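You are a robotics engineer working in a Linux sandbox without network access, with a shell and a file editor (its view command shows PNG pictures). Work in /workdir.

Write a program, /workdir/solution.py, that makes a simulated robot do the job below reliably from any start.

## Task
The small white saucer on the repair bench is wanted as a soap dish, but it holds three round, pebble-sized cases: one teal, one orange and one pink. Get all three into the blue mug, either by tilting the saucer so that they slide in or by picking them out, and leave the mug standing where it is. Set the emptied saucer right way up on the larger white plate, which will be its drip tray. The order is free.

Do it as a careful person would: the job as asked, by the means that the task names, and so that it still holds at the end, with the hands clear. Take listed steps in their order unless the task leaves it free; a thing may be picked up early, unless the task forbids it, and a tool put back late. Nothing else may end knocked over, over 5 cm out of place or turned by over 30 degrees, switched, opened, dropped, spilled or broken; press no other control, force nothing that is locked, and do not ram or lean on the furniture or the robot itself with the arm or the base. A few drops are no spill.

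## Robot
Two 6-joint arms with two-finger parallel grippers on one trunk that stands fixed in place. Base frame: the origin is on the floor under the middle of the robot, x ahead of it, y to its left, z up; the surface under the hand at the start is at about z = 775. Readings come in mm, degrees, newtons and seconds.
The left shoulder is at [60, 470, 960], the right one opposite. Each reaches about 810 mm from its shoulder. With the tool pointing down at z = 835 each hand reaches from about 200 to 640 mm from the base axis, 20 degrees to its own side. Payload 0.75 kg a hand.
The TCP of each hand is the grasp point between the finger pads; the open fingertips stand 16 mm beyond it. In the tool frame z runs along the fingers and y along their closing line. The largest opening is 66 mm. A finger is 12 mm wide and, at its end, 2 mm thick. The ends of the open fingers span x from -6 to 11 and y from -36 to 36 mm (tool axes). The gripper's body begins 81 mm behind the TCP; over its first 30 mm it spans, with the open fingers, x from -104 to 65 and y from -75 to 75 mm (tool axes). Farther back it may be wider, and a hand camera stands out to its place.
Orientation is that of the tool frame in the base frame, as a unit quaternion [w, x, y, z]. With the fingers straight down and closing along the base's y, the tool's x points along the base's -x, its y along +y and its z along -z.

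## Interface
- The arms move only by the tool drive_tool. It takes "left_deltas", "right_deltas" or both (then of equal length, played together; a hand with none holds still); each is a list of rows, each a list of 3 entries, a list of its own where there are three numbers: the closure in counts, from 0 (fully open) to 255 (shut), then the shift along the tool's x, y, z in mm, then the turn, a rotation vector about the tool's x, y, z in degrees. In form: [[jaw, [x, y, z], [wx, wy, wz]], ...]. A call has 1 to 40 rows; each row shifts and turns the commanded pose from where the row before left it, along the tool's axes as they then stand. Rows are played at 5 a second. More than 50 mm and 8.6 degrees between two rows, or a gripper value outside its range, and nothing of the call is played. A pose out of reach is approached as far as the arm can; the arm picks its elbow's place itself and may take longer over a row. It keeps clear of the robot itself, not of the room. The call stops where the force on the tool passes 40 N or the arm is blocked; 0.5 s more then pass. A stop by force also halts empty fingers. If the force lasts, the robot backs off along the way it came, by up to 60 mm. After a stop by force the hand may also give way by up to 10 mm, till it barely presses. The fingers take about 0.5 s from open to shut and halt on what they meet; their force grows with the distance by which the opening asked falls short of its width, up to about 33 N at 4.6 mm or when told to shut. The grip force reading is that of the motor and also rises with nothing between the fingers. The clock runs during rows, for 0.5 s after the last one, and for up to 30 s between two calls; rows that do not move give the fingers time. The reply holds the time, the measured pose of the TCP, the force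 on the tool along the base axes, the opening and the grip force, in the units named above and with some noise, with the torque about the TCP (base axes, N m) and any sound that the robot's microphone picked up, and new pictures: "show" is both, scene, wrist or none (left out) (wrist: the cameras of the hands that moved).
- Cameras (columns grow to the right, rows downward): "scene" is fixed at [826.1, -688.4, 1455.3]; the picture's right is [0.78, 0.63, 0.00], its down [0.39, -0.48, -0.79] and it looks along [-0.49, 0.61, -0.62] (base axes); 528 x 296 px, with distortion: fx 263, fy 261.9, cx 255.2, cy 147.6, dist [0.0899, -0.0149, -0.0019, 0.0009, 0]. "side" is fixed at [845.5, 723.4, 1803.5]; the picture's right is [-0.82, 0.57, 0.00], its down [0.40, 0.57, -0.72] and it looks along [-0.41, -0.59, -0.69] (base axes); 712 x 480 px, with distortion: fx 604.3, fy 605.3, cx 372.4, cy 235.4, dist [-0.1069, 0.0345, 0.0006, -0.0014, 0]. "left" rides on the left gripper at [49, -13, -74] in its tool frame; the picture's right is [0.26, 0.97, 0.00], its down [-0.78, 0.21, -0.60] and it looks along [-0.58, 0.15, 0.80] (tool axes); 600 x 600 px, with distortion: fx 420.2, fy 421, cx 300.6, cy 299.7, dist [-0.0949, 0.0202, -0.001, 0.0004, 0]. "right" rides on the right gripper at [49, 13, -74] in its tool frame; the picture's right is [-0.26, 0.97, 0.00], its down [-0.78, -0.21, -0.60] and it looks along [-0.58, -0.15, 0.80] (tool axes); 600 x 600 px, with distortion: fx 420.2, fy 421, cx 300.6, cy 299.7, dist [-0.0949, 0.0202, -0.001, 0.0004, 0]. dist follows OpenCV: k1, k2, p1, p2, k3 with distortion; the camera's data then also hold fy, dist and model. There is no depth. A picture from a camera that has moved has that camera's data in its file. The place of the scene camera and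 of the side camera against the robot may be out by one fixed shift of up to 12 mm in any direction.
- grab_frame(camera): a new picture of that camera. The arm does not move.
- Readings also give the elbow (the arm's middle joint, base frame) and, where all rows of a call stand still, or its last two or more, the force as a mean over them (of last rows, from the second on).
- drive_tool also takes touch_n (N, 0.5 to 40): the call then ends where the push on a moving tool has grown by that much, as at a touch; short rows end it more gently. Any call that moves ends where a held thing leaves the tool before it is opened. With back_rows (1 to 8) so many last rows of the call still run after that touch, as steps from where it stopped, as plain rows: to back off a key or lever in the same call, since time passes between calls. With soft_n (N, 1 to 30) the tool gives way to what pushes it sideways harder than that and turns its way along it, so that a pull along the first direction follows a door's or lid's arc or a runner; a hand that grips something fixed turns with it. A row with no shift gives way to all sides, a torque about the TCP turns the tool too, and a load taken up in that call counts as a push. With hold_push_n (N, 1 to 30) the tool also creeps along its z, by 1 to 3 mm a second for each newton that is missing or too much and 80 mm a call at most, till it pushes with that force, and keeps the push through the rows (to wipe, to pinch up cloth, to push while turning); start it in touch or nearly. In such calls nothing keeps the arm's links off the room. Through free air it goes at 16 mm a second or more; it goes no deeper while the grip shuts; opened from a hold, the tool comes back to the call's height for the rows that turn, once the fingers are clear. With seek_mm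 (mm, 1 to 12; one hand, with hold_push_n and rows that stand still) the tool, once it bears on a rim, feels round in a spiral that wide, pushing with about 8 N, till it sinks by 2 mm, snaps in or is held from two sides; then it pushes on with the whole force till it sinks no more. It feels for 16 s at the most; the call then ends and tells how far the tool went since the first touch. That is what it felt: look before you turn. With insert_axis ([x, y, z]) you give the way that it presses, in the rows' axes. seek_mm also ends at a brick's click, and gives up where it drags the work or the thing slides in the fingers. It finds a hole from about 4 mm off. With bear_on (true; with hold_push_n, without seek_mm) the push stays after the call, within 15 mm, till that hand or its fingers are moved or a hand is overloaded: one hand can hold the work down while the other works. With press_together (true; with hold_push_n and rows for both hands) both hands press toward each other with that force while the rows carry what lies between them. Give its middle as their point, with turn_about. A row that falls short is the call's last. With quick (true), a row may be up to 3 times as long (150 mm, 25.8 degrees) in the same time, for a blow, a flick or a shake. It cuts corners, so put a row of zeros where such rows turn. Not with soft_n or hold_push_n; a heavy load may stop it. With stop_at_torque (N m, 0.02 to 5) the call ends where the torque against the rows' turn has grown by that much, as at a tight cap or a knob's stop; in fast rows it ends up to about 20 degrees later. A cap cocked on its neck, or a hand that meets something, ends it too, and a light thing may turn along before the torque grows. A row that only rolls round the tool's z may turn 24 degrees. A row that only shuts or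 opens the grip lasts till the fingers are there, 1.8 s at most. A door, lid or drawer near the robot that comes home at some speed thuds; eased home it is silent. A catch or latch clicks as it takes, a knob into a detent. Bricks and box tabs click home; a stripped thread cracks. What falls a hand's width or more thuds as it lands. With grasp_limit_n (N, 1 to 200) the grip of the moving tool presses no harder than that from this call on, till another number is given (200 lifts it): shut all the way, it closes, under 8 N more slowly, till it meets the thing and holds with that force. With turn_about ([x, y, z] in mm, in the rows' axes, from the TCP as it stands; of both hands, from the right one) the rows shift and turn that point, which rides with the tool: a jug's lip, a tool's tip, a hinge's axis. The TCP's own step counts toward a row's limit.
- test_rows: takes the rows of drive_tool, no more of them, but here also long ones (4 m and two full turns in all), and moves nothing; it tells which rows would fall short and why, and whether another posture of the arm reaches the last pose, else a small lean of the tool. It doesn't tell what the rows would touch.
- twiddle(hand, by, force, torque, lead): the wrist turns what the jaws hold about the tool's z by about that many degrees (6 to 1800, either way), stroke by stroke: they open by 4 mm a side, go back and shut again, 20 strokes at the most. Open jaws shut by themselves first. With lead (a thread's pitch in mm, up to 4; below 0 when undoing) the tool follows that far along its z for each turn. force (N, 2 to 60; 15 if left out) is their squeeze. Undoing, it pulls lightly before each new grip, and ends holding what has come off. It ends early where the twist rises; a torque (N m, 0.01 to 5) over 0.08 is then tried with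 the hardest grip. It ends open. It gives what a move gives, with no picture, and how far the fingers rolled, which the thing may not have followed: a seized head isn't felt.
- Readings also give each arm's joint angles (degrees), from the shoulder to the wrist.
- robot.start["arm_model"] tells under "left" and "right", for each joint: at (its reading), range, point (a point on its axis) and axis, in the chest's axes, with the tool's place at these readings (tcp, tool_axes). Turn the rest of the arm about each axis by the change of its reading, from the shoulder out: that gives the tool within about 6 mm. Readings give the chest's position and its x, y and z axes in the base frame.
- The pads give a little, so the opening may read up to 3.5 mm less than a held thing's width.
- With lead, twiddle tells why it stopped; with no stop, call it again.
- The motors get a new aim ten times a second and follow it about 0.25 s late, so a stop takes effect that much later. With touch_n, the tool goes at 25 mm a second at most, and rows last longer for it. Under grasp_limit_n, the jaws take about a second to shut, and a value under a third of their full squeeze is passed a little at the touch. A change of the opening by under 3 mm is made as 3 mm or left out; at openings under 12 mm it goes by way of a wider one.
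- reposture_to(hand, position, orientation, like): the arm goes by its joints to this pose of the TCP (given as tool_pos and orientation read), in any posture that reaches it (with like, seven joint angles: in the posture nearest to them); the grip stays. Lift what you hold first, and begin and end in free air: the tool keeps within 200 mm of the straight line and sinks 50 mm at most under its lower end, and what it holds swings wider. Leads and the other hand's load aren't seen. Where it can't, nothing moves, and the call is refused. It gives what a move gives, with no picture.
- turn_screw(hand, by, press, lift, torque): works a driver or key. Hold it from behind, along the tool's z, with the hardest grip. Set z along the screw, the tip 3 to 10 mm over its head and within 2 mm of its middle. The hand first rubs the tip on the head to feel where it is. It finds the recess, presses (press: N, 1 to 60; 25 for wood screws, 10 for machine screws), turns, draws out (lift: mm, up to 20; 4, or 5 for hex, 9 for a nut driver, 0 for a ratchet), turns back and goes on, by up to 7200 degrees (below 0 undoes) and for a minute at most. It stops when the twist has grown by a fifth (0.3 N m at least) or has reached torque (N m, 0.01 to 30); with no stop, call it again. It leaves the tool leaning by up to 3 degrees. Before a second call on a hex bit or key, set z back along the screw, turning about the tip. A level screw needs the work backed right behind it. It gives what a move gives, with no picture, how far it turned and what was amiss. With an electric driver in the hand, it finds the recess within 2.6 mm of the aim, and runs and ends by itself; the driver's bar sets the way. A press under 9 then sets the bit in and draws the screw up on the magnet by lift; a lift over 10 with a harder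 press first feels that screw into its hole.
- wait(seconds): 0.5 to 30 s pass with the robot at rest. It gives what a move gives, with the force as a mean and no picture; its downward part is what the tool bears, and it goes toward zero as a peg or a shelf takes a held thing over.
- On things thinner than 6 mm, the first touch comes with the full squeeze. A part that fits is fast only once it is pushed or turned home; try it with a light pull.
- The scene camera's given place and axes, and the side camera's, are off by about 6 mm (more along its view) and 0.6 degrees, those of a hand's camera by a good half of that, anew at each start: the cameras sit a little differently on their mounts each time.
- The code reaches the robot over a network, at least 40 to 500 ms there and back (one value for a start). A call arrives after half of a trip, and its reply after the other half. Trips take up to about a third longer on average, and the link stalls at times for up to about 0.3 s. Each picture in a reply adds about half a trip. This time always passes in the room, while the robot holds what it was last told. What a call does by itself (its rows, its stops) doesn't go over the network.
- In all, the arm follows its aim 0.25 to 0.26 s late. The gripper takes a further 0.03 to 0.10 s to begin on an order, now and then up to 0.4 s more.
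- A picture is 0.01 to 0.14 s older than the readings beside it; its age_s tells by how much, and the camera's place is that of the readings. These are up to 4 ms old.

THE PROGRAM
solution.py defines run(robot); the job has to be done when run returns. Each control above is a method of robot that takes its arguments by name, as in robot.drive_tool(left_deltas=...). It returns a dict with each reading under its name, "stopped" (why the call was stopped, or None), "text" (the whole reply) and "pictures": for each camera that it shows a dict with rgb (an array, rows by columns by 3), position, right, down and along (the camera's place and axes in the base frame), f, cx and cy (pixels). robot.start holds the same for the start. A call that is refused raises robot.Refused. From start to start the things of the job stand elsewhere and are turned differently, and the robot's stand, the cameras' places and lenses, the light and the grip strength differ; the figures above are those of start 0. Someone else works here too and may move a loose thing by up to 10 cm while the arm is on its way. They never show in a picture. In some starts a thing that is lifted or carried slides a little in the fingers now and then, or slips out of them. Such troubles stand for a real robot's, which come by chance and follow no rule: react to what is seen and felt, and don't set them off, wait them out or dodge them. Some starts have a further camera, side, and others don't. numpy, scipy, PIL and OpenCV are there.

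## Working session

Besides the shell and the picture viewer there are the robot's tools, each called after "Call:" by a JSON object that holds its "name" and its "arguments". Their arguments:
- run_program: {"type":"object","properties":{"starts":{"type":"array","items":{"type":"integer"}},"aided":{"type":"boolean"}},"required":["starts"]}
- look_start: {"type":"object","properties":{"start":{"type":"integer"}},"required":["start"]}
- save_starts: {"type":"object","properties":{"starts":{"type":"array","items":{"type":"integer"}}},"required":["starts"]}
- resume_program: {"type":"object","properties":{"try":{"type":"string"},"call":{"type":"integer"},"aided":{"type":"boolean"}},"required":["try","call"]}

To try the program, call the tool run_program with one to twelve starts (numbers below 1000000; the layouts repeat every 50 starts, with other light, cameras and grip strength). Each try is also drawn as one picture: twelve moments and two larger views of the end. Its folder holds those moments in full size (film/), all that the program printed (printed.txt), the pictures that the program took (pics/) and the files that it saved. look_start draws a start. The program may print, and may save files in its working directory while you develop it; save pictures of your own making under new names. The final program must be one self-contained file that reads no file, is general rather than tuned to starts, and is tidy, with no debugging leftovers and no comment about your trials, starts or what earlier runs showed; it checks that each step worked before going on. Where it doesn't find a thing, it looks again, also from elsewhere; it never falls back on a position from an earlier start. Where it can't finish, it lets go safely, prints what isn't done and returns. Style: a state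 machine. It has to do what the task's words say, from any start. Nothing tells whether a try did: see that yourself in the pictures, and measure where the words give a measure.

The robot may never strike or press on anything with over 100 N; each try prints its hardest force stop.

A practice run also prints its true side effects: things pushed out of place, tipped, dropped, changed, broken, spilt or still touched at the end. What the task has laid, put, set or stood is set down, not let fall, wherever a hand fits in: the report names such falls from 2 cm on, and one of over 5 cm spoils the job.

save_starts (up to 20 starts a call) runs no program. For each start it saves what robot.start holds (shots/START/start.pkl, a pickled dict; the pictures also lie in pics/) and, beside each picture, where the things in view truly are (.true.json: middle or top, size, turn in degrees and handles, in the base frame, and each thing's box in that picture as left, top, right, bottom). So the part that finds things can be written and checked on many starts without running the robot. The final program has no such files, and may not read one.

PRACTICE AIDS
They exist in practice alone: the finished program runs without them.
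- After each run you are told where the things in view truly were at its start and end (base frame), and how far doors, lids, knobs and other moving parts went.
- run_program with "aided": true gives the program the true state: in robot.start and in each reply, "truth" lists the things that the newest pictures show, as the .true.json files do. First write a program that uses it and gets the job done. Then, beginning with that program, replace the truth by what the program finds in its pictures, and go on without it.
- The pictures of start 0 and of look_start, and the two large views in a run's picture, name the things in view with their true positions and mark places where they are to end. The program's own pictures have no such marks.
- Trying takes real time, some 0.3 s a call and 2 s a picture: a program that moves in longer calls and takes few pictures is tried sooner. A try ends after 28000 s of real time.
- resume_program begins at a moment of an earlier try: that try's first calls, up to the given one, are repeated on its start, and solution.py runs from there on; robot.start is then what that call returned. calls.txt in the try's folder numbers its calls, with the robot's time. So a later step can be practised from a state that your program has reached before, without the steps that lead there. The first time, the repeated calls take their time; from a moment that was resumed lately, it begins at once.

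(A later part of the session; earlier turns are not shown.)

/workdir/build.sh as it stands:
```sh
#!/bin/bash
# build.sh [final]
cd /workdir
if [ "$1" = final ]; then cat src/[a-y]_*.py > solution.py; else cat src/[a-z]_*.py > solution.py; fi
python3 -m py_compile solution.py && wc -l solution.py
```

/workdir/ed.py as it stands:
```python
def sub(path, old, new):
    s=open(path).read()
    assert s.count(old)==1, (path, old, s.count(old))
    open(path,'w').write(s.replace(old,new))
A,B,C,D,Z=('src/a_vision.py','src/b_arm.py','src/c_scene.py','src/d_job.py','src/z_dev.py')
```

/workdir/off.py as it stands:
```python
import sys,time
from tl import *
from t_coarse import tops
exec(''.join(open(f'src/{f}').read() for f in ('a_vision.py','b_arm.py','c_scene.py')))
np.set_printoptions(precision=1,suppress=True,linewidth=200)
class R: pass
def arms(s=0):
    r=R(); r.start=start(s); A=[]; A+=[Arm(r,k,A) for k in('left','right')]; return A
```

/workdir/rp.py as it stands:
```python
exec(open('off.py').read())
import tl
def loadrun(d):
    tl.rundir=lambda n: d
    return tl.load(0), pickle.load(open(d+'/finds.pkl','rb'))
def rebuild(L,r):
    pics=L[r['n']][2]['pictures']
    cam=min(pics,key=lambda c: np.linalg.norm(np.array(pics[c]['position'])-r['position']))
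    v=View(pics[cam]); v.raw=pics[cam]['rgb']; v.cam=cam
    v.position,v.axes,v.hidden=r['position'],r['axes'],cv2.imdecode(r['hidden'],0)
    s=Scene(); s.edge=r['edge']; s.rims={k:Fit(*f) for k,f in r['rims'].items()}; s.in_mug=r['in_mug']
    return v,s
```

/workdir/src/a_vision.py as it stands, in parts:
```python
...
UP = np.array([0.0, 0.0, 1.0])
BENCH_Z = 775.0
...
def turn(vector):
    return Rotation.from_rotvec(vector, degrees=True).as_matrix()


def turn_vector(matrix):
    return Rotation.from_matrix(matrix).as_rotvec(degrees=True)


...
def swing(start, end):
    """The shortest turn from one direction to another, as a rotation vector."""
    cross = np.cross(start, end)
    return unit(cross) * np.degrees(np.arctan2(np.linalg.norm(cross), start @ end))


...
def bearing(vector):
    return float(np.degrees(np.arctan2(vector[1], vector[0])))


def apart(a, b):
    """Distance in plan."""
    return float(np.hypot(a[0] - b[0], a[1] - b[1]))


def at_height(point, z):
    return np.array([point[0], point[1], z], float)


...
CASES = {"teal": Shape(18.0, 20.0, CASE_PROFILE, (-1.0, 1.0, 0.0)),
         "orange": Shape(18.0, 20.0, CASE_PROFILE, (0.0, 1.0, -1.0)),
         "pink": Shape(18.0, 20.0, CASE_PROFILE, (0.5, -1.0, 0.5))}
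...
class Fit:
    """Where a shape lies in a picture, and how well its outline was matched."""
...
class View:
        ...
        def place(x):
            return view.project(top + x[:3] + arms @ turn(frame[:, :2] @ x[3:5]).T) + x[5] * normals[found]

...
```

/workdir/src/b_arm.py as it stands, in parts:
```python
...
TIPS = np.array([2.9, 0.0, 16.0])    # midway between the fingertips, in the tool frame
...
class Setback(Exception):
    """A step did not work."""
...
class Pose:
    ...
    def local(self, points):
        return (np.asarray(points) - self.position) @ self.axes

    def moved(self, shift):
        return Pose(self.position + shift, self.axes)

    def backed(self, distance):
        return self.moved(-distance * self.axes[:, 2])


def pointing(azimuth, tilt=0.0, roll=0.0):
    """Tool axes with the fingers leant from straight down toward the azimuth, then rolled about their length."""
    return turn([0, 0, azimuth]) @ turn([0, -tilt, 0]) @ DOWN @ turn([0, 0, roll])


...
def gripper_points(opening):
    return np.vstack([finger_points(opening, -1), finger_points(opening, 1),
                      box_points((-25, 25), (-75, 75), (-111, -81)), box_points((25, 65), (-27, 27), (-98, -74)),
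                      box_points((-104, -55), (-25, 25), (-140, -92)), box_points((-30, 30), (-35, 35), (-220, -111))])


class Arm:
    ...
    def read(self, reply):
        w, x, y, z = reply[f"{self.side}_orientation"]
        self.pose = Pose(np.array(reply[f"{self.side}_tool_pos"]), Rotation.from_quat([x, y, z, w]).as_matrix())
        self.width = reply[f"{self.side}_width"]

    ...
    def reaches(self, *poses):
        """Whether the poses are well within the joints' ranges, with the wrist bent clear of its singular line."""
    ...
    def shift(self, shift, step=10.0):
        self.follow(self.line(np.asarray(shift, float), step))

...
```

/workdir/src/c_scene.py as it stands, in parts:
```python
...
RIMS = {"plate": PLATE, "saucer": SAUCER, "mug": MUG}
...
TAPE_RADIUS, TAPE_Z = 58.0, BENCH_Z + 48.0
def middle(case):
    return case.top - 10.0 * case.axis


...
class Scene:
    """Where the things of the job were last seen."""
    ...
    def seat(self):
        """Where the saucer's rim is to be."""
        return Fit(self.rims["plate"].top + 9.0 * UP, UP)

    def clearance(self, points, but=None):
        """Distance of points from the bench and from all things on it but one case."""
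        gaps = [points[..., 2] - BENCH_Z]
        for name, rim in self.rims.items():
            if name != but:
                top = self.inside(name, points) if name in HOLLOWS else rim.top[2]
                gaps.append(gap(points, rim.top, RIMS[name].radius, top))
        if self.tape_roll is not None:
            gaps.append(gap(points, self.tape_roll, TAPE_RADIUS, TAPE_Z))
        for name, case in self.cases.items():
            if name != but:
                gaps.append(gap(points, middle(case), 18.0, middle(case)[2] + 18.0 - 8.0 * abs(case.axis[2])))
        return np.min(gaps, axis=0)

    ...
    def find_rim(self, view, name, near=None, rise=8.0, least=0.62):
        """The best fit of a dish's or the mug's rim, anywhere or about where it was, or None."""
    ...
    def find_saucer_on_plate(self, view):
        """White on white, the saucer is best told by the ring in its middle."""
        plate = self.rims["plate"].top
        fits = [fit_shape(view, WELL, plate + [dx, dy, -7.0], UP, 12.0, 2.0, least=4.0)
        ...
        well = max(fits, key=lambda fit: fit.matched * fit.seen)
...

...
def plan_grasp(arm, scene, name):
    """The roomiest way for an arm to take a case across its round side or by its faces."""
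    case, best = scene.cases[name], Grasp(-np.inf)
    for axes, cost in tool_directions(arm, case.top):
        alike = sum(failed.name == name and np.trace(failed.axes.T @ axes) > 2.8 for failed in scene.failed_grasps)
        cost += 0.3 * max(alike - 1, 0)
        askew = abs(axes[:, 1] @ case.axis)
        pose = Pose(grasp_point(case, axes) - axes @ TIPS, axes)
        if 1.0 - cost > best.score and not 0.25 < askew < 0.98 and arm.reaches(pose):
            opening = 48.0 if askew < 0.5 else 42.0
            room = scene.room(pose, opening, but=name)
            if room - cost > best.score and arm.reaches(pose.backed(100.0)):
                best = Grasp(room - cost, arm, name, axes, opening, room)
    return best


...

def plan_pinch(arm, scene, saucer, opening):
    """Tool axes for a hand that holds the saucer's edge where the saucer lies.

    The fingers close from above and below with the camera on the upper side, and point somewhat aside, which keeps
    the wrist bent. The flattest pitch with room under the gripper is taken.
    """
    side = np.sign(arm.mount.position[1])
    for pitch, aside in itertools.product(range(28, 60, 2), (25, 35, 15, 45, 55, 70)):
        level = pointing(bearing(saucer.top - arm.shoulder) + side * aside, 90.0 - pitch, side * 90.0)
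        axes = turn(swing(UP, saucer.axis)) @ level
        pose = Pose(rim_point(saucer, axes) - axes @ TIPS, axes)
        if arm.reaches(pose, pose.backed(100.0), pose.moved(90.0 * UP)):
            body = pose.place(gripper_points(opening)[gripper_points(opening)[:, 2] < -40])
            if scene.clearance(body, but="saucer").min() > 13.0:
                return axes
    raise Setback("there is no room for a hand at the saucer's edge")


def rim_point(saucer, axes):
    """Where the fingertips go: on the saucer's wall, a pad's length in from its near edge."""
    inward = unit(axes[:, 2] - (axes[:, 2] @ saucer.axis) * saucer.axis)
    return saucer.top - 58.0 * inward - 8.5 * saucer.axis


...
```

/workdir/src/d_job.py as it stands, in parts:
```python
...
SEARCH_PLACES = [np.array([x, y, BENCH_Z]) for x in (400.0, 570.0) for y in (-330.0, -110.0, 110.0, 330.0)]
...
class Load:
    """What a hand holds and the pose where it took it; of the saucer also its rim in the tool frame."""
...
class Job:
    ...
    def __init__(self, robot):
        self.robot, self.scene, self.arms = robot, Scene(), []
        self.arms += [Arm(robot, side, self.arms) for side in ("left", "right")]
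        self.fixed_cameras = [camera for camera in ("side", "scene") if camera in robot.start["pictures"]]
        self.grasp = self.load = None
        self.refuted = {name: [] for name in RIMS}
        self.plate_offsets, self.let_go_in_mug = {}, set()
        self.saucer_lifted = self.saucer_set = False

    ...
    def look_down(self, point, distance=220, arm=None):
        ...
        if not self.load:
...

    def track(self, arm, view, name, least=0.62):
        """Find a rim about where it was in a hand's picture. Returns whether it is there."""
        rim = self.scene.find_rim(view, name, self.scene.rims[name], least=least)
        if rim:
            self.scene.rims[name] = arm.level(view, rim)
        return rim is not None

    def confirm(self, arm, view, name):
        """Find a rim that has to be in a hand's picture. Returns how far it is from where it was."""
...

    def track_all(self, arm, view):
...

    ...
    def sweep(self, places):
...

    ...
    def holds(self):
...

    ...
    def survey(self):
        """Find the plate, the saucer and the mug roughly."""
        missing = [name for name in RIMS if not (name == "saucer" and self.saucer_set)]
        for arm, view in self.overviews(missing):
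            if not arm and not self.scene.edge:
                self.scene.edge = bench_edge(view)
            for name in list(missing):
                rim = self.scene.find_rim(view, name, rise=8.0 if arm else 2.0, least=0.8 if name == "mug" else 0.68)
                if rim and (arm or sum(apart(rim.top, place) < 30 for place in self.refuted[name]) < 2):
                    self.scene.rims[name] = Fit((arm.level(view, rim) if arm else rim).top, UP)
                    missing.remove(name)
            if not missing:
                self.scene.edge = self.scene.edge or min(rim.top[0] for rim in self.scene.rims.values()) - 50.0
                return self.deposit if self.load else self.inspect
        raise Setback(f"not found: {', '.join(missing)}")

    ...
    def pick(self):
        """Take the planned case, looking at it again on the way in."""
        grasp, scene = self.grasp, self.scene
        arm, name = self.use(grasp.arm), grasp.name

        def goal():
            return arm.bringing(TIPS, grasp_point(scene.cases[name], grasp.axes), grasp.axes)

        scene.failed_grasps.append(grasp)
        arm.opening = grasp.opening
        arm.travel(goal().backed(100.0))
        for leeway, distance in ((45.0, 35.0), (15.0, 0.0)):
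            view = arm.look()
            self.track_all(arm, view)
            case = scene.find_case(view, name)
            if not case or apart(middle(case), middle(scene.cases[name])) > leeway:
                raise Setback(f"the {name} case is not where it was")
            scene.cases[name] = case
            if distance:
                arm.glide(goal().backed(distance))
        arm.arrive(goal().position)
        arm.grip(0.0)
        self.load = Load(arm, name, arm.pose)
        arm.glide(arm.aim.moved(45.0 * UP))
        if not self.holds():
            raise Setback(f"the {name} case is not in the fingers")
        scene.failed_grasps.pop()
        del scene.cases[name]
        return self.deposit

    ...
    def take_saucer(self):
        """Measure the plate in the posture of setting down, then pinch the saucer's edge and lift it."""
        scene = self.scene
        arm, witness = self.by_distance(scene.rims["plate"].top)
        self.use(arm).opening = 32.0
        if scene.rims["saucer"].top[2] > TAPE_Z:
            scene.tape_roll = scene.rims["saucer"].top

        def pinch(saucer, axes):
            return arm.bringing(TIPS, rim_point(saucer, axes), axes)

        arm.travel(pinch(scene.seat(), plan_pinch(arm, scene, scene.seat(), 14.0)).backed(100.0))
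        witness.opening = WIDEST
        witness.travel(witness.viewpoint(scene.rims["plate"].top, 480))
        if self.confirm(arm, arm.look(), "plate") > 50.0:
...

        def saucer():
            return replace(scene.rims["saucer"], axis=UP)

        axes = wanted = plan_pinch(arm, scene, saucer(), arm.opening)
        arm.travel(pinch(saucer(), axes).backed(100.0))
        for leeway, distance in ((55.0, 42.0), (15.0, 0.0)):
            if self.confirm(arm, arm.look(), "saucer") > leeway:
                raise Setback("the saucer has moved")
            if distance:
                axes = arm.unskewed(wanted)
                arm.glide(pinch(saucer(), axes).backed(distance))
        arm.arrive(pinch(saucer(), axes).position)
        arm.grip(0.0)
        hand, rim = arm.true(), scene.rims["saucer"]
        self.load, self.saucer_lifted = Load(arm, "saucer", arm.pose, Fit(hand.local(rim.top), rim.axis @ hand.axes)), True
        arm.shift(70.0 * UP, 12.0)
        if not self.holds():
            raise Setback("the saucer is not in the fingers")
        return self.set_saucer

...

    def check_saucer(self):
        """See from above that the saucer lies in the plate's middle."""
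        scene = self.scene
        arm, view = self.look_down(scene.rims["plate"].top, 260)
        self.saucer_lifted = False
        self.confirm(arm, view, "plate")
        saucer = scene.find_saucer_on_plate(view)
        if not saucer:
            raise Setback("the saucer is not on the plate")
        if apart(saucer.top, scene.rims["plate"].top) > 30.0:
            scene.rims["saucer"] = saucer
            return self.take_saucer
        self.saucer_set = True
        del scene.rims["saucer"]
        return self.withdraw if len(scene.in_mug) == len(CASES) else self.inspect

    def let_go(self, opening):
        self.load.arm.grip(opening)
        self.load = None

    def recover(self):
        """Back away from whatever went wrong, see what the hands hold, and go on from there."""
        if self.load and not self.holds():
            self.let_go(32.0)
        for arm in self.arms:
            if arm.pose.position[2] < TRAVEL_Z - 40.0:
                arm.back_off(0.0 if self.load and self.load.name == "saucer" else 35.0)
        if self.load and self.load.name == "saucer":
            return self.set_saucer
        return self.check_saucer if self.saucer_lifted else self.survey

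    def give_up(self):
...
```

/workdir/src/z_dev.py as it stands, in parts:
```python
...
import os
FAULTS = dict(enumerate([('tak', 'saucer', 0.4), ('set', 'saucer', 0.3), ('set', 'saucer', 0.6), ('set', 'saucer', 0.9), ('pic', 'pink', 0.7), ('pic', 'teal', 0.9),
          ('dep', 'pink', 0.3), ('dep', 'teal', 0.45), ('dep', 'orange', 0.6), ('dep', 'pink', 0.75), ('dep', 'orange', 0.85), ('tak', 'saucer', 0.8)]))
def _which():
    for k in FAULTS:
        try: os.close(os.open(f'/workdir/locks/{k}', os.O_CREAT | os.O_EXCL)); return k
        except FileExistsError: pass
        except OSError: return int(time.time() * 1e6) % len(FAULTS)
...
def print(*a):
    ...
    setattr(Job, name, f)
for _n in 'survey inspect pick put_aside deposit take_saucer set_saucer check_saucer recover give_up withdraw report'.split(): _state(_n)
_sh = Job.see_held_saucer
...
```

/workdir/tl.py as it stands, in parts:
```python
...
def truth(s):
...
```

View /workdir/v/a.png

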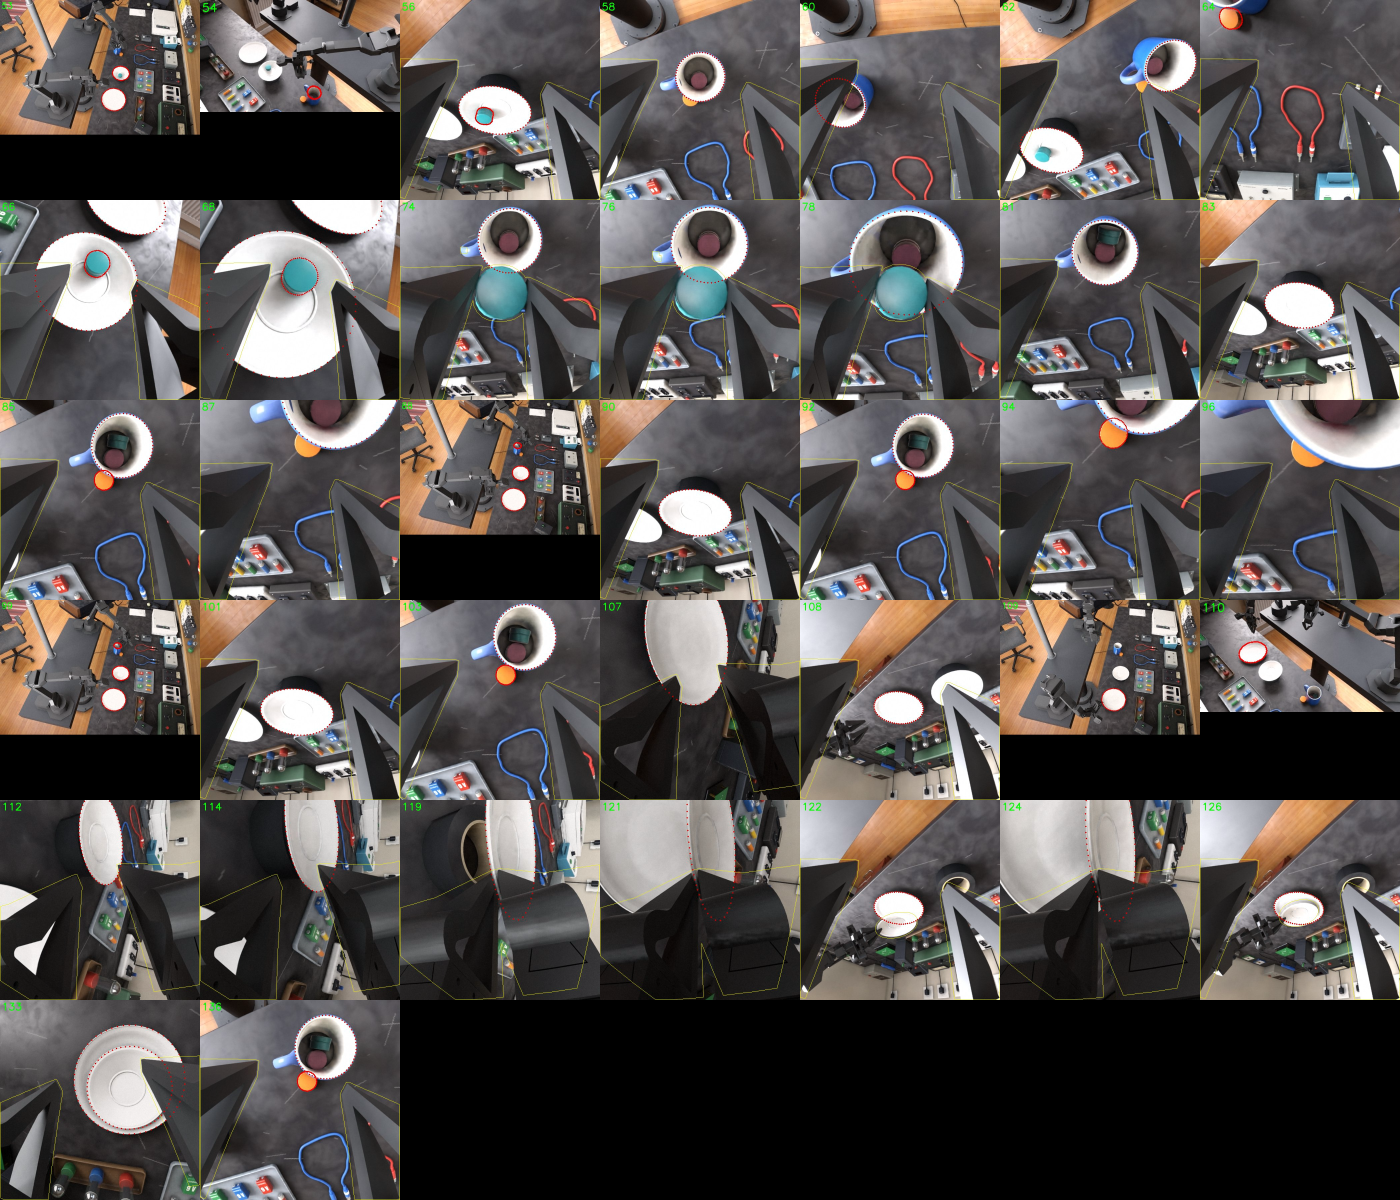

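```bash
cd /workdir && rm -rf src_bak3 && cp -r src src_bak3 && python3 - <<'EOF'
from ed import *
sub(C,'''    def clearance(self, points, but=None):''','''    def failures(self, name, axes):
        """How often a grasp like this one has failed."""
        return sum(name == other and np.trace(tried.T @ axes) > 2.8 for other, tried in self.failed_grasps)

    def clearance(self, points, but=None):''')
sub(C,'''        alike = sum(failed.name == name and np.trace(failed.axes.T @ axes) > 2.8 for failed in scene.failed_grasps)
        cost += 0.3 * max(alike - 1, 0)
''','''        cost += 0.3 * max(scene.failures(name, axes) - 1, 0)
''')
s=open(C).read()
a=s.index('def plan_pinch('); b=s.index('def rim_point')
s=s[:a]+'''def plan_pinch(arm, scene, saucer, opening):
    """Tool axes for a hand that holds the saucer's edge where the saucer lies.

    The fingers close from above and below with the camera on the upper side, and point somewhat aside, which keeps
    the wrist bent. The flattest pitch with room under the gripper is taken, at a place where the edge stands free.
    """
    side, points, options = np.sign(arm.mount.position[1]), gripper_points(opening), []
    for pitch, aside in itertools.product(range(28, 64, 2), range(15, 106, 10)):
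        level = pointing(bearing(saucer.top - arm.shoulder) + side * aside, 90.0 - pitch, side * 90.0)
        axes = turn(swing(UP, saucer.axis)) @ level
        pose = Pose(rim_point(saucer, axes) - axes @ TIPS, axes)
        if arm.reaches(pose, pose.backed(100.0), pose.moved(90.0 * UP)):
            gaps = scene.clearance(pose.place(points), but="saucer")
            cost = pitch / 4 + abs(aside - 28) / 200 + 4.0 * max(scene.failures("saucer", axes) - 1, 0)
            if gaps[points[:, 2] < -40].min() > 13.0:
                options.append((min(gaps.min(), 0.0) - cost, axes))
    if not options:
        raise Setback("there is no room for a hand at the saucer's edge")
    return max(options, key=lambda option: option[0])[1]


'''+s[b:]
open(C,'w').write(s)
sub(D,"scene.failed_grasps.append(grasp)","scene.failed_grasps.append((name, grasp.axes))")
sub(D,"self.saucer_lifted = self.saucer_set = False","self.saucer_lifted = self.saucer_strayed = self.saucer_set = False")
sub(D,'''        if rim:
            self.scene.rims[name] = arm.level(view, rim)
        return rim is not None
''','''        if rim:
            self.scene.rims[name] = rim if self.may_lean(name) else arm.level(view, rim)
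        return rim is not None

    def may_lean(self, name):
        return name == "saucer" and self.saucer_strayed
''')
sub(D,'''        missing = [name for name in RIMS if not (name == "saucer" and self.saucer_set)]
''','''        missing = ["plate", "mug"] if self.saucer_strayed or self.saucer_set else list(RIMS)
''')
sub(D,'''                return self.deposit if self.load else self.inspect
''','''                return self.deposit if self.load else self.find_saucer if self.saucer_strayed else self.inspect
''')
sub(D,'''        def saucer():
            return replace(scene.rims["saucer"], axis=UP)

        axes = wanted = plan_pinch(arm, scene, saucer(), arm.opening)
''','''        def saucer():
            return scene.rims["saucer"] if self.saucer_strayed else replace(scene.rims["saucer"], axis=UP)

        axes = wanted = plan_pinch(arm, scene, saucer(), arm.opening)
        scene.failed_grasps.append(("saucer", wanted))
''')
sub(D,'''        if scene.rims["saucer"].top[2] > TAPE_Z:
''','''        if not self.saucer_strayed and scene.rims["saucer"].top[2] > TAPE_Z:
''')
sub(D,'''        self.load, self.saucer_lifted = Load(arm, "saucer", arm.pose, Fit(hand.local(rim.top), rim.axis @ hand.axes)), True
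        arm.shift(70.0 * UP, 12.0)
        if not self.holds():
            raise Setback("the saucer is not in the fingers")
''','''        self.load = Load(arm, "saucer", arm.pose, Fit(hand.local(rim.top), rim.axis @ hand.axes))
        self.saucer_lifted = True
        arm.shift(max(70.0, BENCH_Z + 130.0 - arm.pose.position[2]) * UP, 12.0)
        if not self.holds():
            raise Setback("the saucer is not in the fingers")
        scene.failed_grasps.pop()
''')
s=open(D).read()
a=s.index('    def check_saucer('); b=s.index('    def let_go(')
s=s[:a]+'''    def check_saucer(self):
        """See from above that the saucer lies in the plate's middle."""
        scene = self.scene
        scene.rims.pop("saucer", None)
        arm, view = self.look_down(scene.rims["plate"].top, 260)
        self.saucer_lifted, self.saucer_strayed = False, True
        self.confirm(arm, view, "plate")
        saucer = scene.find_saucer_on_plate(view)
        if not saucer or apart(saucer.top, scene.rims["plate"].top) > 30.0:
            raise Setback("the saucer is not in the plate's middle")
        self.saucer_strayed, self.saucer_set = False, True
        return self.withdraw if len(scene.in_mug) == len(CASES) else self.inspect

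    def find_saucer(self):
        """Find a saucer that has come to rest elsewhere, and how it leans."""
        scene = self.scene
        scene.rims.pop("saucer", None)
        plate = scene.rims["plate"].top
        places = [plate] if scene.tape_roll is None else [plate, (plate + scene.tape_roll) / 2]
        for arm, view in self.sweep(places + sorted(SEARCH_PLACES, key=lambda place: apart(place, plate))):
            self.track_all(arm, view)
            saucer = scene.find_saucer_on_plate(view)
            if saucer and apart(saucer.top, scene.rims["plate"].top) < 22.0:
                return self.check_saucer
            saucer = scene.find_rim(view, "saucer", saucer, least=0.7) or saucer
            if saucer and saucer.seen > 0.6:
                scene.rims["saucer"] = saucer
                return self.take_saucer
        raise Setback("the saucer is not found")

'''+s[b:]
open(D,'w').write(s)
sub(Z,"set_saucer check_saucer recover","set_saucer check_saucer find_saucer recover")
s=open(Z).read()
a=s.index("FAULTS = "); b=s.index("def _which")
s=s[:a]+"FAULTS = dict(enumerate([('set', 'saucer', f) for f in (0.05, 0.1, 0.15, 0.2, 0.25, 0.3, 0.35, 0.4, 0.45, 0.5, 0.55, 0.6)]))\n"+s[b:]
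open(Z,'w').write(s)
EOF
cat > t2.py <<'EOF'
exec(open('rp.py').read())
new=plan_pinch
src=open('src_bak3/c_scene.py').read(); exec(src[src.index('def plan_pinch('):src.index('def rim_point')]); old=plan_pinch
A=arms(0); arm=A[1]
for s in range(30):
    T={t['name']:np.array(t['centre']) for t in truth(s)}
    sc=Scene(); g=lambda k:[v for n,v in T.items() if k in n][0]
    sc.rims={'plate':Fit(at_height(g('plate'),795),UP),'saucer':Fit(at_height(g('saucer'),840),UP),'mug':Fit(at_height(g('mug'),870),UP)}; sc.tape_roll=sc.rims['saucer'].top
    t=time.time()
    out=[]
    for sa,op in ((sc.rims['saucer'],32.),(sc.seat(),14.)):
        a,b=old(arm,sc,sa,op),new(arm,sc,sa,op); out.append((round(np.linalg.norm(turn_vector(a.T@b)),1), round(np.degrees(np.arcsin(-b[2,2]))), round(bearing(b[:,2])-bearing(sa.top-arm.shoulder))))
    print(s,out,round(time.time()-t,2))
EOF
python3 t2.py
```

```text
0 [(np.float64(0.0), 28, 25), (np.float64(0.0), 36, 25)] 0.56
1 [(np.float64(0.0), 28, 25), (np.float64(0.0), 36, 25)] 0.34
2 [(np.float64(0.0), 28, 25), (np.float64(0.0), 36, 25)] 0.36
3 [(np.float64(0.0), 28, 25), (np.float64(0.0), 36, 25)] 0.32
4 [(np.float64(0.0), 28, 25), (np.float64(0.0), 36, 25)] 0.33
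5 [(np.float64(0.0), 28, 25), (np.float64(0.0), 36, 25)] 0.33
6 [(np.float64(0.0), 28, 25), (np.float64(0.0), 36, 25)] 0.37
7 [(np.float64(0.0), 28, 25), (np.float64(0.0), 36, 25)] 0.4
8 [(np.float64(0.0), 28, 25), (np.float64(0.0), 36, 25)] 0.45
9 [(np.float64(0.0), 28, 25), (np.float64(0.0), 36, 25)] 0.4
10 [(np.float64(0.0), 28, 25), (np.float64(0.0), 36, 35)] 0.43
11 [(np.float64(0.0), 28, 25), (np.float64(0.0), 36, 25)] 0.4
12 [(np.float64(0.0), 28, 25), (np.float64(0.0), 36, 25)] 0.43
13 [(np.float64(0.0), 28, 25), (np.float64(0.0), 36, 25)] 0.51
14 [(np.float64(0.0), 28, 25), (np.float64(0.0), 36, 25)] 0.63
15 [(np.float64(0.0), 28, 25), (np.float64(0.0), 36, 25)] 0.43
16 [(np.float64(0.0), 28, 25), (np.float64(0.0), 36, 25)] 0.41
17 [(np.float64(0.0), 28, 25), (np.float64(0.0), 36, 25)] 0.43
18 [(np.float64(0.0), 28, 25), (np.float64(0.0), 36, 25)] 0.41
19 [(np.float64(0.0), 28, 25), (np.float64(0.0), 36, 25)] 0.44
20 [(np.float64(0.0), 28, 25), (np.float64(0.0), 36, 25)] 0.44
21 [(np.float64(0.0), 28, 25), (np.float64(0.0), 36, 25)] 0.45
22 [(np.float64(0.0), 28, 25), (np.float64(0.0), 36, 25)] 0.41
23 [(np.float64(0.0), 28, 25), (np.float64(0.0), 36, 25)] 0.38
24 [(np.float64(0.0), 28, 25), (np.float64(0.0), 36, 25)] 1.1
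25 [(np.float64(0.0), 28, 25), (np.float64(0.0), 36, 25)] 0.43
26 [(np.float64(0.0), 28, 25), (np.float64(0.0), 36, 25)] 0.41
27 [(np.float64(0.0), 28, 25), (np.float64(0.0), 36, 25)] 0.33
28 [(np.float64(0.0), 28, 25), (np.float64(0.0), 36, 25)] 0.4
29 [(np.float64(0.0), 28, 25), (np.float64(0.0), 36, 25)] 0.37
```

```bash
cd /workdir && rm -rf locks; mkdir -m 777 locks; ./build.sh; python3 -c "import solution"; rm -rf runs/00[1-9]_* runs/01[0-4]_*; df -h . | tail -1
```

```text
1445 solution.py
/dev/vda        252G  2.9G   79G   4% /
```

Call:
{"name": "run_program", "arguments": {"starts": [201,207,202,203,204,206,209,212,213,214,217,219], "aided": true}}

```text
start 201: the program ran to its end; ended at 264 s after 119 calls; force stops 0; side effects: none; picture: runs/019_start201/film.png
truly, at the start (base frame, mm): earplug case middle [530.0, -41.0, 836.0], turned -90.0 degrees; mug middle [458.0, 224.0, 822.0], turned 26.0 degrees; earplug case middle [550.0, -8.0, 836.0], turned -90.0 degrees; earplug case middle [510.0, -8.0, 836.0], turned -90.0 degrees; saucer middle [530.0, -20.0, 830.0], turned -90.0 degrees; side plate middle [447.0, -278.0, 785.0], turned 156.0 degrees; duct tape middle [530.0, -20.0, 799.0], turned -90.0 degrees
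truly, at the end (base frame, mm): earplug case middle [455.0, 208.0, 822.0], turned -75.0 degrees; mug middle [458.0, 224.0, 822.0], turned 26.0 degrees; saucer middle [446.0, -280.0, 791.0], turned -138.0 degrees; side plate middle [447.0, -278.0, 785.0], turned 156.0 degrees
truly, parts that move: fume extractor switch turns from 0 (shut) to 36 (open) degrees: -0 at the start, -0 to -0 on the way, -0 at the end
[75] INJECTED ('set', 'saucer', 0.05) [511.7, -98.1, 892.2] 0.3
[76] TEXT []
[76] Setback: the right arm was stopped (injected slip)
[83] Setback: the saucer is not in the plate's middle
[118] TRAIL sur ins pic dep ins pic dep ins pic dep ins tak set REC che REC sur fin tak set che wit REP | MB 216

start 207: the program ran to its end; ended at 327 s after 137 calls; force stops 0; side effects: none; picture: runs/019_start207/film.png
truly, at the start (base frame, mm): earplug case middle [530.0, -41.0, 836.0], turned -90.0 degrees; mug middle [451.0, 258.0, 822.0], turned 42.0 degrees; earplug case middle [550.0, -8.0, 836.0], turned -90.0 degrees; earplug case middle [510.0, -8.0, 836.0], turned -90.0 degrees; saucer middle [530.0, -20.0, 830.0], turned -90.0 degrees; side plate middle [450.0, -281.0, 785.0], turned 107.0 degrees; duct tape middle [530.0, -20.0, 799.0], turned -90.0 degrees
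truly, at the end (base frame, mm): earplug case middle [425.0, 239.0, 812.0], turned 2.0 degrees; mug middle [451.0, 258.0, 822.0], turned 42.0 degrees; saucer middle [452.0, -283.0, 791.0], turned -152.0 degrees; side plate middle [450.0, -281.0, 785.0], turned 106.0 degrees
truly, parts that move: fuse tester button slides from 0 (shut) to 3 (open) mm: -0 at the start, -0 to -0 on the way, -0 at the end; fume extractor switch turns from 0 (shut) to 36 (open) degrees: -0 at the start, -0 to -0 on the way, -0 at the end
[94] INJECTED ('set', 'saucer', 0.5) [468.5, -245.7, 891.0] 0.0
[95] TEXT []
[95] Setback: the right arm was stopped (injected slip)
[102] Setback: the saucer is not in the plate's middle
[136] TRAIL sur ins pic dep ins pic dep put ins pic dep ins pic dep ins tak set REC che REC sur fin tak set che wit REP | MB 218

start 202: the program ran to its end; ended at 246 s after 119 calls; force stops 0; side effects: none; picture: runs/019_start202/film.png
truly, at the start (base frame, mm): earplug case middle [480.0, -41.0, 836.0], turned -90.0 degrees; mug middle [414.0, 133.0, 822.0], turned -26.0 degrees; earplug case middle [500.0, -8.0, 836.0], turned -90.0 degrees; earplug case middle [460.0, -8.0, 836.0], turned -90.0 degrees; saucer middle [480.0, -20.0, 830.0], turned -90.0 degrees; side plate middle [420.0, -235.0, 785.0], turned 31.0 degrees; duct tape middle [480.0, -20.0, 799.0], turned -90.0 degrees; valve middle [680.0, -230.0, 820.0], turned -90.0 degrees; nine volt battery middle [662.0, -90.0, 787.0], turned -90.0 degrees
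truly, at the end (base frame, mm): earplug case middle [384.0, 138.0, 819.0], turned -110.0 degrees; mug middle [414.0, 133.0, 822.0], turned -26.0 degrees; earplug case middle [413.0, 134.0, 812.0], turned -4.0 degrees; saucer middle [421.0, -241.0, 791.0], turned -108.0 degrees; side plate middle [417.0, -243.0, 785.0], turned 30.0 degrees; cartridge fuse middle [596.0, 502.0, 780.0], turned -90.0 degrees; fume extractor switch middle [690.0, -461.0, 908.0], turned to -0.0 degrees (shut 0.0, open 36.0); cartridge fuse middle [596.0, 552.0, 780.0], turned -90.0 degrees
truly, parts that move: fume extractor switch turns from 0 (shut) to 36 (open) degrees: -0 at the start, -0 to -0 on the way, -0 at the end
[76] INJECTED ('set', 'saucer', 0.4) [435.7, -180.6, 897.0] 0.0
[77] TEXT []
[77] Setback: the right arm was stopped (injected slip)
[84] Setback: the saucer is not in the plate's middle
[118] TRAIL sur ins pic dep ins pic dep ins pic dep ins tak set REC che REC sur fin tak set che wit REP | MB 215

start 203: the program ran to its end; ended at 198 s after 87 calls; force stops 0; side effects: saucer was dropped, not set down; picture: runs/019_start203/film.png
truly, at the start (base frame, mm): earplug case middle [480.0, 9.0, 836.0], turned -90.0 degrees; mug middle [450.0, 275.0, 822.0], turned 166.0 degrees; earplug case middle [500.0, 42.0, 836.0], turned -90.0 degrees; earplug case middle [460.0, 42.0, 836.0], turned -90.0 degrees; saucer middle [480.0, 30.0, 830.0], turned -90.0 degrees; side plate middle [483.0, -170.0, 785.0], turned -170.0 degrees; duct tape middle [480.0, 30.0, 799.0], turned -90.0 degrees; nine volt battery middle [662.0, 100.0, 787.0], turned -90.0 degrees
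truly, at the end (base frame, mm): earplug case middle [480.0, 262.0, 812.0], turned -51.0 degrees; mug middle [450.0, 275.0, 822.0], turned 166.0 degrees; earplug case middle [454.0, 284.0, 817.0], turned -138.0 degrees; earplug case middle [472.0, 268.0, 792.0], turned -77.0 degrees; saucer middle [486.0, -152.0, 791.0], turned -85.0 degrees; side plate middle [483.0, -170.0, 785.0], turned -170.0 degrees; fume extractor switch middle [690.0, -411.0, 908.0], turned to -0.0 degrees (shut 0.0, open 36.0); cartridge fuse middle [596.0, 552.0, 780.0], turned -90.0 degrees
truly, parts that move: fume extractor switch turns from 0 (shut) to 36 (open) degrees: -0 at the start, -0 to -0 on the way, -0 at the end
[77] INJECTED ('set', 'saucer', 0.25) [495.2, -105.5, 895.6] 0.0
[78] TEXT []
[78] Setback: the right arm was stopped (injected slip)
[86] TRAIL sur ins pic dep ins pic dep ins pic dep ins tak set REC che wit REP | MB 187

start 204: the program ran to its end; ended at 354 s after 164 calls; force stops 0; side effects: side plate was pushed out of place; saucer was let fall 3 cm into its place; picture: runs/019_start204/film.png
truly, at the start (base frame, mm): earplug case middle [480.0, 9.0, 836.0], turned -90.0 degrees; mug middle [346.0, 203.0, 822.0], turned -174.0 degrees; earplug case middle [500.0, 42.0, 836.0], turned -90.0 degrees; earplug case middle [460.0, 42.0, 836.0], turned -90.0 degrees; saucer middle [480.0, 30.0, 830.0], turned -90.0 degrees; side plate middle [440.0, -169.0, 785.0], turned -72.0 degrees; duct tape middle [480.0, 30.0, 799.0], turned -90.0 degrees; valve middle [680.0, -180.0, 820.0], turned -90.0 degrees; nine volt battery middle [662.0, 100.0, 787.0], turned -90.0 degrees; valve middle [680.0, -250.0, 820.0], turned -90.0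 degrees; nine volt battery middle [662.0, -40.0, 787.0], turned -90.0 degrees; nine volt battery middle [662.0, 30.0, 787.0], turned -90.0 degrees
truly, at the end (base frame, mm): mug middle [346.0, 203.0, 822.0], turned -174.0 degrees; earplug case middle [358.0, 218.0, 832.0], turned 156.0 degrees; saucer middle [431.0, -158.0, 791.0], turned 179.0 degrees; side plate middle [409.0, -152.0, 785.0], turned -121.0 degrees; fume extractor switch middle [690.0, -411.0, 908.0], turned to -0.0 degrees (shut 0.0, open 36.0); cartridge fuse middle [596.0, 552.0, 780.0], turned -90.0 degrees
truly, parts that move: fume extractor switch turns from 0 (shut) to 36 (open) degrees: -0 at the start, -0 to -0 on the way, -0 at the end; valve tester mode dial turns from 0 (shut) to 60 (open) degrees: 60 at the start, 60 to 60 on the way, 60 at the end
[74] INJECTED ('set', 'saucer', 0.45) [487.0, -161.7, 912.4] 0.0
[75] TEXT []
[75] Setback: the right arm was stopped (injected slip)
[80] Setback: the saucer is not in the plate's middle
[100] Setback: the saucer is not in the fingers
[107] Setback: the plate is not where it was
[112] Setback: the saucer is not in the plate's middle
[129] Setback: the saucer is not in the fingers
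[136] Setback: the saucer is not in the plate's middle
[155] Setback: the saucer is not in the fingers
[163] TRAIL sur ins pic dep ins pic dep ins pic dep ins tak set REC che REC sur fin tak set REC che REC sur fin che REC sur fin tak REC che REC sur fin tak REC che wit REP | MB 222

start 206: the program ran to its end; ended at 313 s after 122 calls; force stops 0; side effects: none; picture: runs/019_start206/film.png
truly, at the start (base frame, mm): earplug case middle [480.0, 9.0, 836.0], turned -90.0 degrees; mug middle [456.0, 236.0, 822.0], turned -96.0 degrees; earplug case middle [500.0, 42.0, 836.0], turned -90.0 degrees; earplug case middle [460.0, 42.0, 836.0], turned -90.0 degrees; saucer middle [480.0, 30.0, 830.0], turned -90.0 degrees; side plate middle [496.0, -196.0, 785.0], turned 177.0 degrees; duct tape middle [480.0, 30.0, 799.0], turned -90.0 degrees; blue lead middle [662.0, 268.0, 779.0]; nine volt battery middle [662.0, 100.0, 787.0], turned -90.0 degrees; nine volt battery middle [662.0, 30.0, 787.0], turned -90.0 degrees
truly, at the end (base frame, mm): earplug case middle [455.0, 268.0, 799.0], turned 41.0 degrees; mug middle [456.0, 236.0, 822.0], turned -96.0 degrees; earplug case middle [447.0, 239.0, 819.0], turned -26.0 degrees; saucer middle [501.0, -202.0, 791.0], turned -108.0 degrees; side plate middle [496.0, -196.0, 785.0], turned 177.0 degrees; fume extractor switch middle [690.0, -411.0, 908.0], turned to -0.0 degrees (shut 0.0, open 36.0); cartridge fuse middle [596.0, 552.0, 780.0], turned -90.0 degrees
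truly, parts that move: fume extractor switch turns from 0 (shut) to 36 (open) degrees: -0 at the start, -0 to -0 on the way, -0 at the end
[77] INJECTED ('set', 'saucer', 0.1) [495.7, -64.9, 890.9] 0.2
[78] TEXT []
[78] Setback: the right arm was stopped (injected slip)
[85] Setback: the saucer is not in the plate's middle
[121] TRAIL sur ins pic dep ins pic dep ins pic dep ins tak set REC che REC sur fin tak set che wit REP | MB 220

start 209: the program ran to its end; ended at 747 s after 312 calls; force stops 0; side effects: saucer was dropped, not set down; saucer was let fall 5 cm into its place; picture: runs/019_start209/film.png
truly, at the start (base frame, mm): earplug case middle [480.0, 9.0, 836.0], turned -90.0 degrees; mug middle [485.0, 233.0, 822.0], turned -166.0 degrees; earplug case middle [500.0, 42.0, 836.0], turned -90.0 degrees; earplug case middle [460.0, 42.0, 836.0], turned -90.0 degrees; saucer middle [480.0, 30.0, 830.0], turned -90.0 degrees; side plate middle [483.0, -213.0, 785.0], turned 87.0 degrees; duct tape middle [480.0, 30.0, 799.0], turned -90.0 degrees; nine volt battery middle [662.0, 100.0, 787.0], turned -90.0 degrees
truly, at the end (base frame, mm): earplug case middle [515.0, 227.0, 812.0], turned 18.0 degrees; mug middle [485.0, 233.0, 822.0], turned -166.0 degrees; earplug case middle [500.0, 251.0, 820.0], turned -132.0 degrees; earplug case middle [502.0, 238.0, 792.0], turned -79.0 degrees; saucer middle [482.0, -98.0, 798.0], turned -94.0 degrees; side plate middle [484.0, -214.0, 785.0], turned 88.0 degrees; fume extractor switch middle [690.0, -411.0, 908.0], turned to -0.0 degrees (shut 0.0, open 36.0); cartridge fuse middle [596.0, 552.0, 780.0], turned -90.0 degrees
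truly, parts that move: fume extractor switch turns from 0 (shut) to 36 (open) degrees: -0 at the start, -0 to -0 on the way, -0 at the end; valve tester mode dial turns from 0 (shut) to 60 (open) degrees: 60 at the start, 60 to 60 on the way, 60 at the end; valve tester button slides from 0 (shut) to 3 (open) mm: -0 at the start, -0 to -0 on the way, -0 at the end; fuse tester button slides from 0 (shut) to 3 (open) mm: -0 at the start, -0 to -0 on the way, -0 at the end
[79] INJECTED ('set', 'saucer', 0.55) [461.5, -189.3, 894.2] 0.0
[80] TEXT []
[80] Setback: the right arm was stopped (injected slip)
[87] Setback: the saucer is not in the plate's middle
[113] Setback: the saucer is not where it was
[142] Setback: the saucer is not found
[166] Setback: the saucer is not found
[190] Setback: the saucer is not found
[214] Setback: the saucer is not found
[238] Setback: the saucer is not found
[262] Setback: the saucer is not found
[286] Setback: the saucer is not found
[310] Setback: the saucer is not found
[311] Not done: the saucer was not seen on the plate.
[311] TRAIL sur ins pic dep ins pic dep ins pic dep ins tak set REC che REC sur fin tak REC sur fin REC sur fin REC sur fin REC sur fin REC sur fin REC sur fin REC sur fin REC sur fin giv wit REP | MB 230

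start 212: the program ran to its end; ended at 341 s after 138 calls; force stops 0; side effects: none; picture: runs/019_start212/film.png
truly, at the start (base frame, mm): earplug case middle [530.0, -41.0, 836.0], turned -90.0 degrees; mug middle [464.0, 209.0, 822.0], turned 73.0 degrees; earplug case middle [550.0, -8.0, 836.0], turned -90.0 degrees; earplug case middle [510.0, -8.0, 836.0], turned -90.0 degrees; saucer middle [530.0, -20.0, 830.0], turned -90.0 degrees; side plate middle [486.0, -258.0, 785.0], turned 156.0 degrees; duct tape middle [530.0, -20.0, 799.0], turned -90.0 degrees
truly, at the end (base frame, mm): earplug case middle [454.0, 186.0, 832.0], turned -67.0 degrees; mug middle [464.0, 209.0, 822.0], turned 73.0 degrees; saucer middle [500.0, -287.0, 791.0], turned -92.0 degrees; side plate middle [483.0, -274.0, 785.0], turned 149.0 degrees
truly, parts that move: fume extractor switch turns from 0 (shut) to 36 (open) degrees: -0 at the start, -0 to -0 on the way, -0 at the end
[95] INJECTED ('set', 'saucer', 0.35) [499.4, -184.4, 896.7] 0.0
[96] TEXT []
[96] Setback: the right arm was stopped (injected slip)
[103] Setback: the saucer is not in the plate's middle
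[137] TRAIL sur ins pic dep ins pic dep put ins pic dep ins pic dep ins tak set REC che REC sur fin tak set che wit REP | MB 215

start 213: the program ran to its end; ended at 304 s after 126 calls; force stops 0; side effects: none; picture: runs/019_start213/film.png
truly, at the start (base frame, mm): earplug case middle [480.0, 9.0, 836.0], turned -90.0 degrees; mug middle [498.0, 259.0, 822.0], turned 12.0 degrees; earplug case middle [500.0, 42.0, 836.0], turned -90.0 degrees; earplug case middle [460.0, 42.0, 836.0], turned -90.0 degrees; saucer middle [480.0, 30.0, 830.0], turned -90.0 degrees; side plate middle [397.0, -199.0, 785.0], turned 150.0 degrees; duct tape middle [480.0, 30.0, 799.0], turned -90.0 degrees; valve middle [680.0, -180.0, 820.0], turned -90.0 degrees; valve middle [680.0, -250.0, 820.0], turned -90.0 degrees; nine volt battery middle [662.0, -40.0, 787.0], turned -90.0 degrees
truly, at the end (base frame, mm): mug middle [498.0, 259.0, 822.0], turned 12.0 degrees; earplug case middle [467.0, 250.0, 817.0], turned -135.0 degrees; earplug case middle [495.0, 243.0, 800.0], turned -127.0 degrees; saucer middle [403.0, -215.0, 791.0], turned -165.0 degrees; side plate middle [396.0, -214.0, 785.0], turned 146.0 degrees; fume extractor switch middle [690.0, -411.0, 908.0], turned to -0.0 degrees (shut 0.0, open 36.0); cartridge fuse middle [596.0, 552.0, 780.0], turned -90.0 degrees
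truly, parts that move: fume extractor switch turns from 0 (shut) to 36 (open) degrees: -0 at the start, -0 to -0 on the way, -0 at the end; extractor fan rotor turns from 0 (shut) to 360 (open) degrees: 0 at the start, 0 to 0 on the way, 0 at the end
[73] INJECTED ('set', 'saucer', 0.3) [456.9, -117.2, 890.1] 0.0
[74] TEXT []
[74] Setback: the right arm was stopped (injected slip)
[81] Setback: the saucer is not in the plate's middle
[89] Setback: there is no room for a hand at the saucer's edge
[125] TRAIL sur ins pic dep ins pic dep ins pic dep ins tak set REC che REC sur fin tak tak REC sur fin tak set che wit REP | MB 221

start 214: the program ran to its end; ended at 239 s after 119 calls; force stops 0; side effects: none; picture: runs/019_start214/film.png
truly, at the start (base frame, mm): earplug case middle [480.0, 9.0, 836.0], turned -90.0 degrees; mug middle [429.0, 199.0, 822.0], turned 99.0 degrees; earplug case middle [500.0, 42.0, 836.0], turned -90.0 degrees; earplug case middle [460.0, 42.0, 836.0], turned -90.0 degrees; saucer middle [480.0, 30.0, 830.0], turned -90.0 degrees; side plate middle [404.0, -193.0, 785.0], turned 72.0 degrees; duct tape middle [480.0, 30.0, 799.0], turned -90.0 degrees
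truly, at the end (base frame, mm): mug middle [429.0, 199.0, 822.0], turned 99.0 degrees; earplug case middle [421.0, 189.0, 832.0], turned -144.0 degrees; saucer middle [406.0, -195.0, 791.0], turned -140.0 degrees; side plate middle [404.0, -193.0, 785.0], turned 73.0 degrees; fume extractor switch middle [690.0, -411.0, 908.0], turned to -0.0 degrees (shut 0.0, open 36.0); cartridge fuse middle [596.0, 552.0, 780.0], turned -90.0 degrees
truly, parts that move: fume extractor switch turns from 0 (shut) to 36 (open) degrees: -0 at the start, -0 to -0 on the way, -0 at the end
[76] INJECTED ('set', 'saucer', 0.15) [465.3, -71.5, 890.8] 0.0
[77] TEXT []
[77] Setback: the right arm was stopped (injected slip)
[84] Setback: the saucer is not in the plate's middle
[118] TRAIL sur ins pic dep ins pic dep ins pic dep ins tak set REC che REC sur fin tak set che wit REP | MB 214

start 217: the program ran to its end; ended at 349 s after 148 calls; force stops 0; side effects: none; picture: runs/019_start217/film.png
truly, at the start (base frame, mm): earplug case middle [480.0, -91.0, 836.0], turned -90.0 degrees; mug middle [433.0, 162.0, 822.0], turned 3.0 degrees; earplug case middle [500.0, -58.0, 836.0], turned -90.0 degrees; earplug case middle [460.0, -58.0, 836.0], turned -90.0 degrees; saucer middle [480.0, -70.0, 830.0], turned -90.0 degrees; side plate middle [406.0, -288.0, 785.0], turned 152.0 degrees; duct tape middle [480.0, -70.0, 799.0], turned -90.0 degrees; valve middle [680.0, -280.0, 820.0], turned -90.0 degrees; nine volt battery middle [662.0, -140.0, 787.0], turned -90.0 degrees; valve middle [680.0, -350.0, 820.0], turned -90.0 degrees; nine volt battery middle [662.0, -70.0, 787.0], turned -90.0 degrees; valve tray middle [680.0, -350.0, 783.0],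 turned -90.0 degrees
truly, at the end (base frame, mm): earplug case middle [425.0, 162.0, 832.0], turned -39.0 degrees; mug middle [433.0, 162.0, 822.0], turned 3.0 degrees; saucer middle [407.0, -290.0, 791.0], turned -99.0 degrees; side plate middle [406.0, -288.0, 785.0], turned 152.0 degrees; cartridge fuse middle [596.0, 452.0, 780.0], turned -90.0 degrees; cartridge fuse middle [596.0, 502.0, 780.0], turned -90.0 degrees; fume extractor switch middle [690.0, -511.0, 908.0], turned to -0.0 degrees (shut 0.0, open 36.0)
truly, parts that move: fume extractor switch turns from 0 (shut) to 36 (open) degrees: -0 at the start, -0 to -0 on the way, -0 at the end
[45] Setback: the orange case is not where it was
[104] INJECTED ('set', 'saucer', 0.2) [456.3, -182.0, 898.7] 0.0
[105] TEXT []
[105] Setback: the right arm was stopped (injected slip)
[112] Setback: the saucer is not in the plate's middle
[147] TRAIL sur ins pic dep ins pic dep put ins pic REC sur ins pic dep ins pic dep ins tak set REC che REC sur fin tak set che wit REP | MB 221

start 219: the program ran to its end; ended at 312 s after 145 calls; force stops 0; side effects: none; picture: runs/019_start219/film.png
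truly, at the start (base frame, mm): earplug case middle [480.0, -41.0, 836.0], turned -90.0 degrees; mug middle [460.0, 204.0, 822.0], turned -154.0 degrees; earplug case middle [500.0, -8.0, 836.0], turned -90.0 degrees; earplug case middle [460.0, -8.0, 836.0], turned -90.0 degrees; saucer middle [480.0, -20.0, 830.0], turned -90.0 degrees; side plate middle [460.0, -284.0, 785.0], turned 115.0 degrees; duct tape middle [480.0, -20.0, 799.0], turned -90.0 degrees; valve middle [680.0, -230.0, 820.0], turned -90.0 degrees; nine volt battery middle [662.0, -90.0, 787.0], turned -90.0 degrees
truly, at the end (base frame, mm): earplug case middle [474.0, 207.0, 832.0], turned -55.0 degrees; mug middle [460.0, 204.0, 822.0], turned -154.0 degrees; saucer middle [449.0, -273.0, 791.0], turned -95.0 degrees; side plate middle [461.0, -284.0, 785.0], turned 116.0 degrees; cartridge fuse middle [596.0, 502.0, 780.0], turned -90.0 degrees; fume extractor switch middle [690.0, -461.0, 908.0], turned to -0.0 degrees (shut 0.0, open 36.0); cartridge fuse middle [596.0, 552.0, 780.0], turned -90.0 degrees
truly, parts that move: fume extractor switch turns from 0 (shut) to 36 (open) degrees: -0 at the start, -0 to -0 on the way, -0 at the end; extractor fan rotor turns from 0 (shut) to 360 (open) degrees: 0 at the start, 0 to 0 on the way, 0 at the end
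[46] Setback: the orange case is not where it was
[112] INJECTED ('set', 'saucer', 0.6) [441.0, -263.7, 901.3] 0.0
[113] TEXT []
[113] Setback: the right arm was stopped (injected slip)
[118] Setback: the saucer is not in the plate's middle
[136] Setback: the saucer is not in the fingers
[144] TRAIL sur ins pic dep ins pic dep put ins pic REC sur ins pic dep ins pic dep ins tak set REC che REC sur fin tak REC che wit REP | MB 215
```

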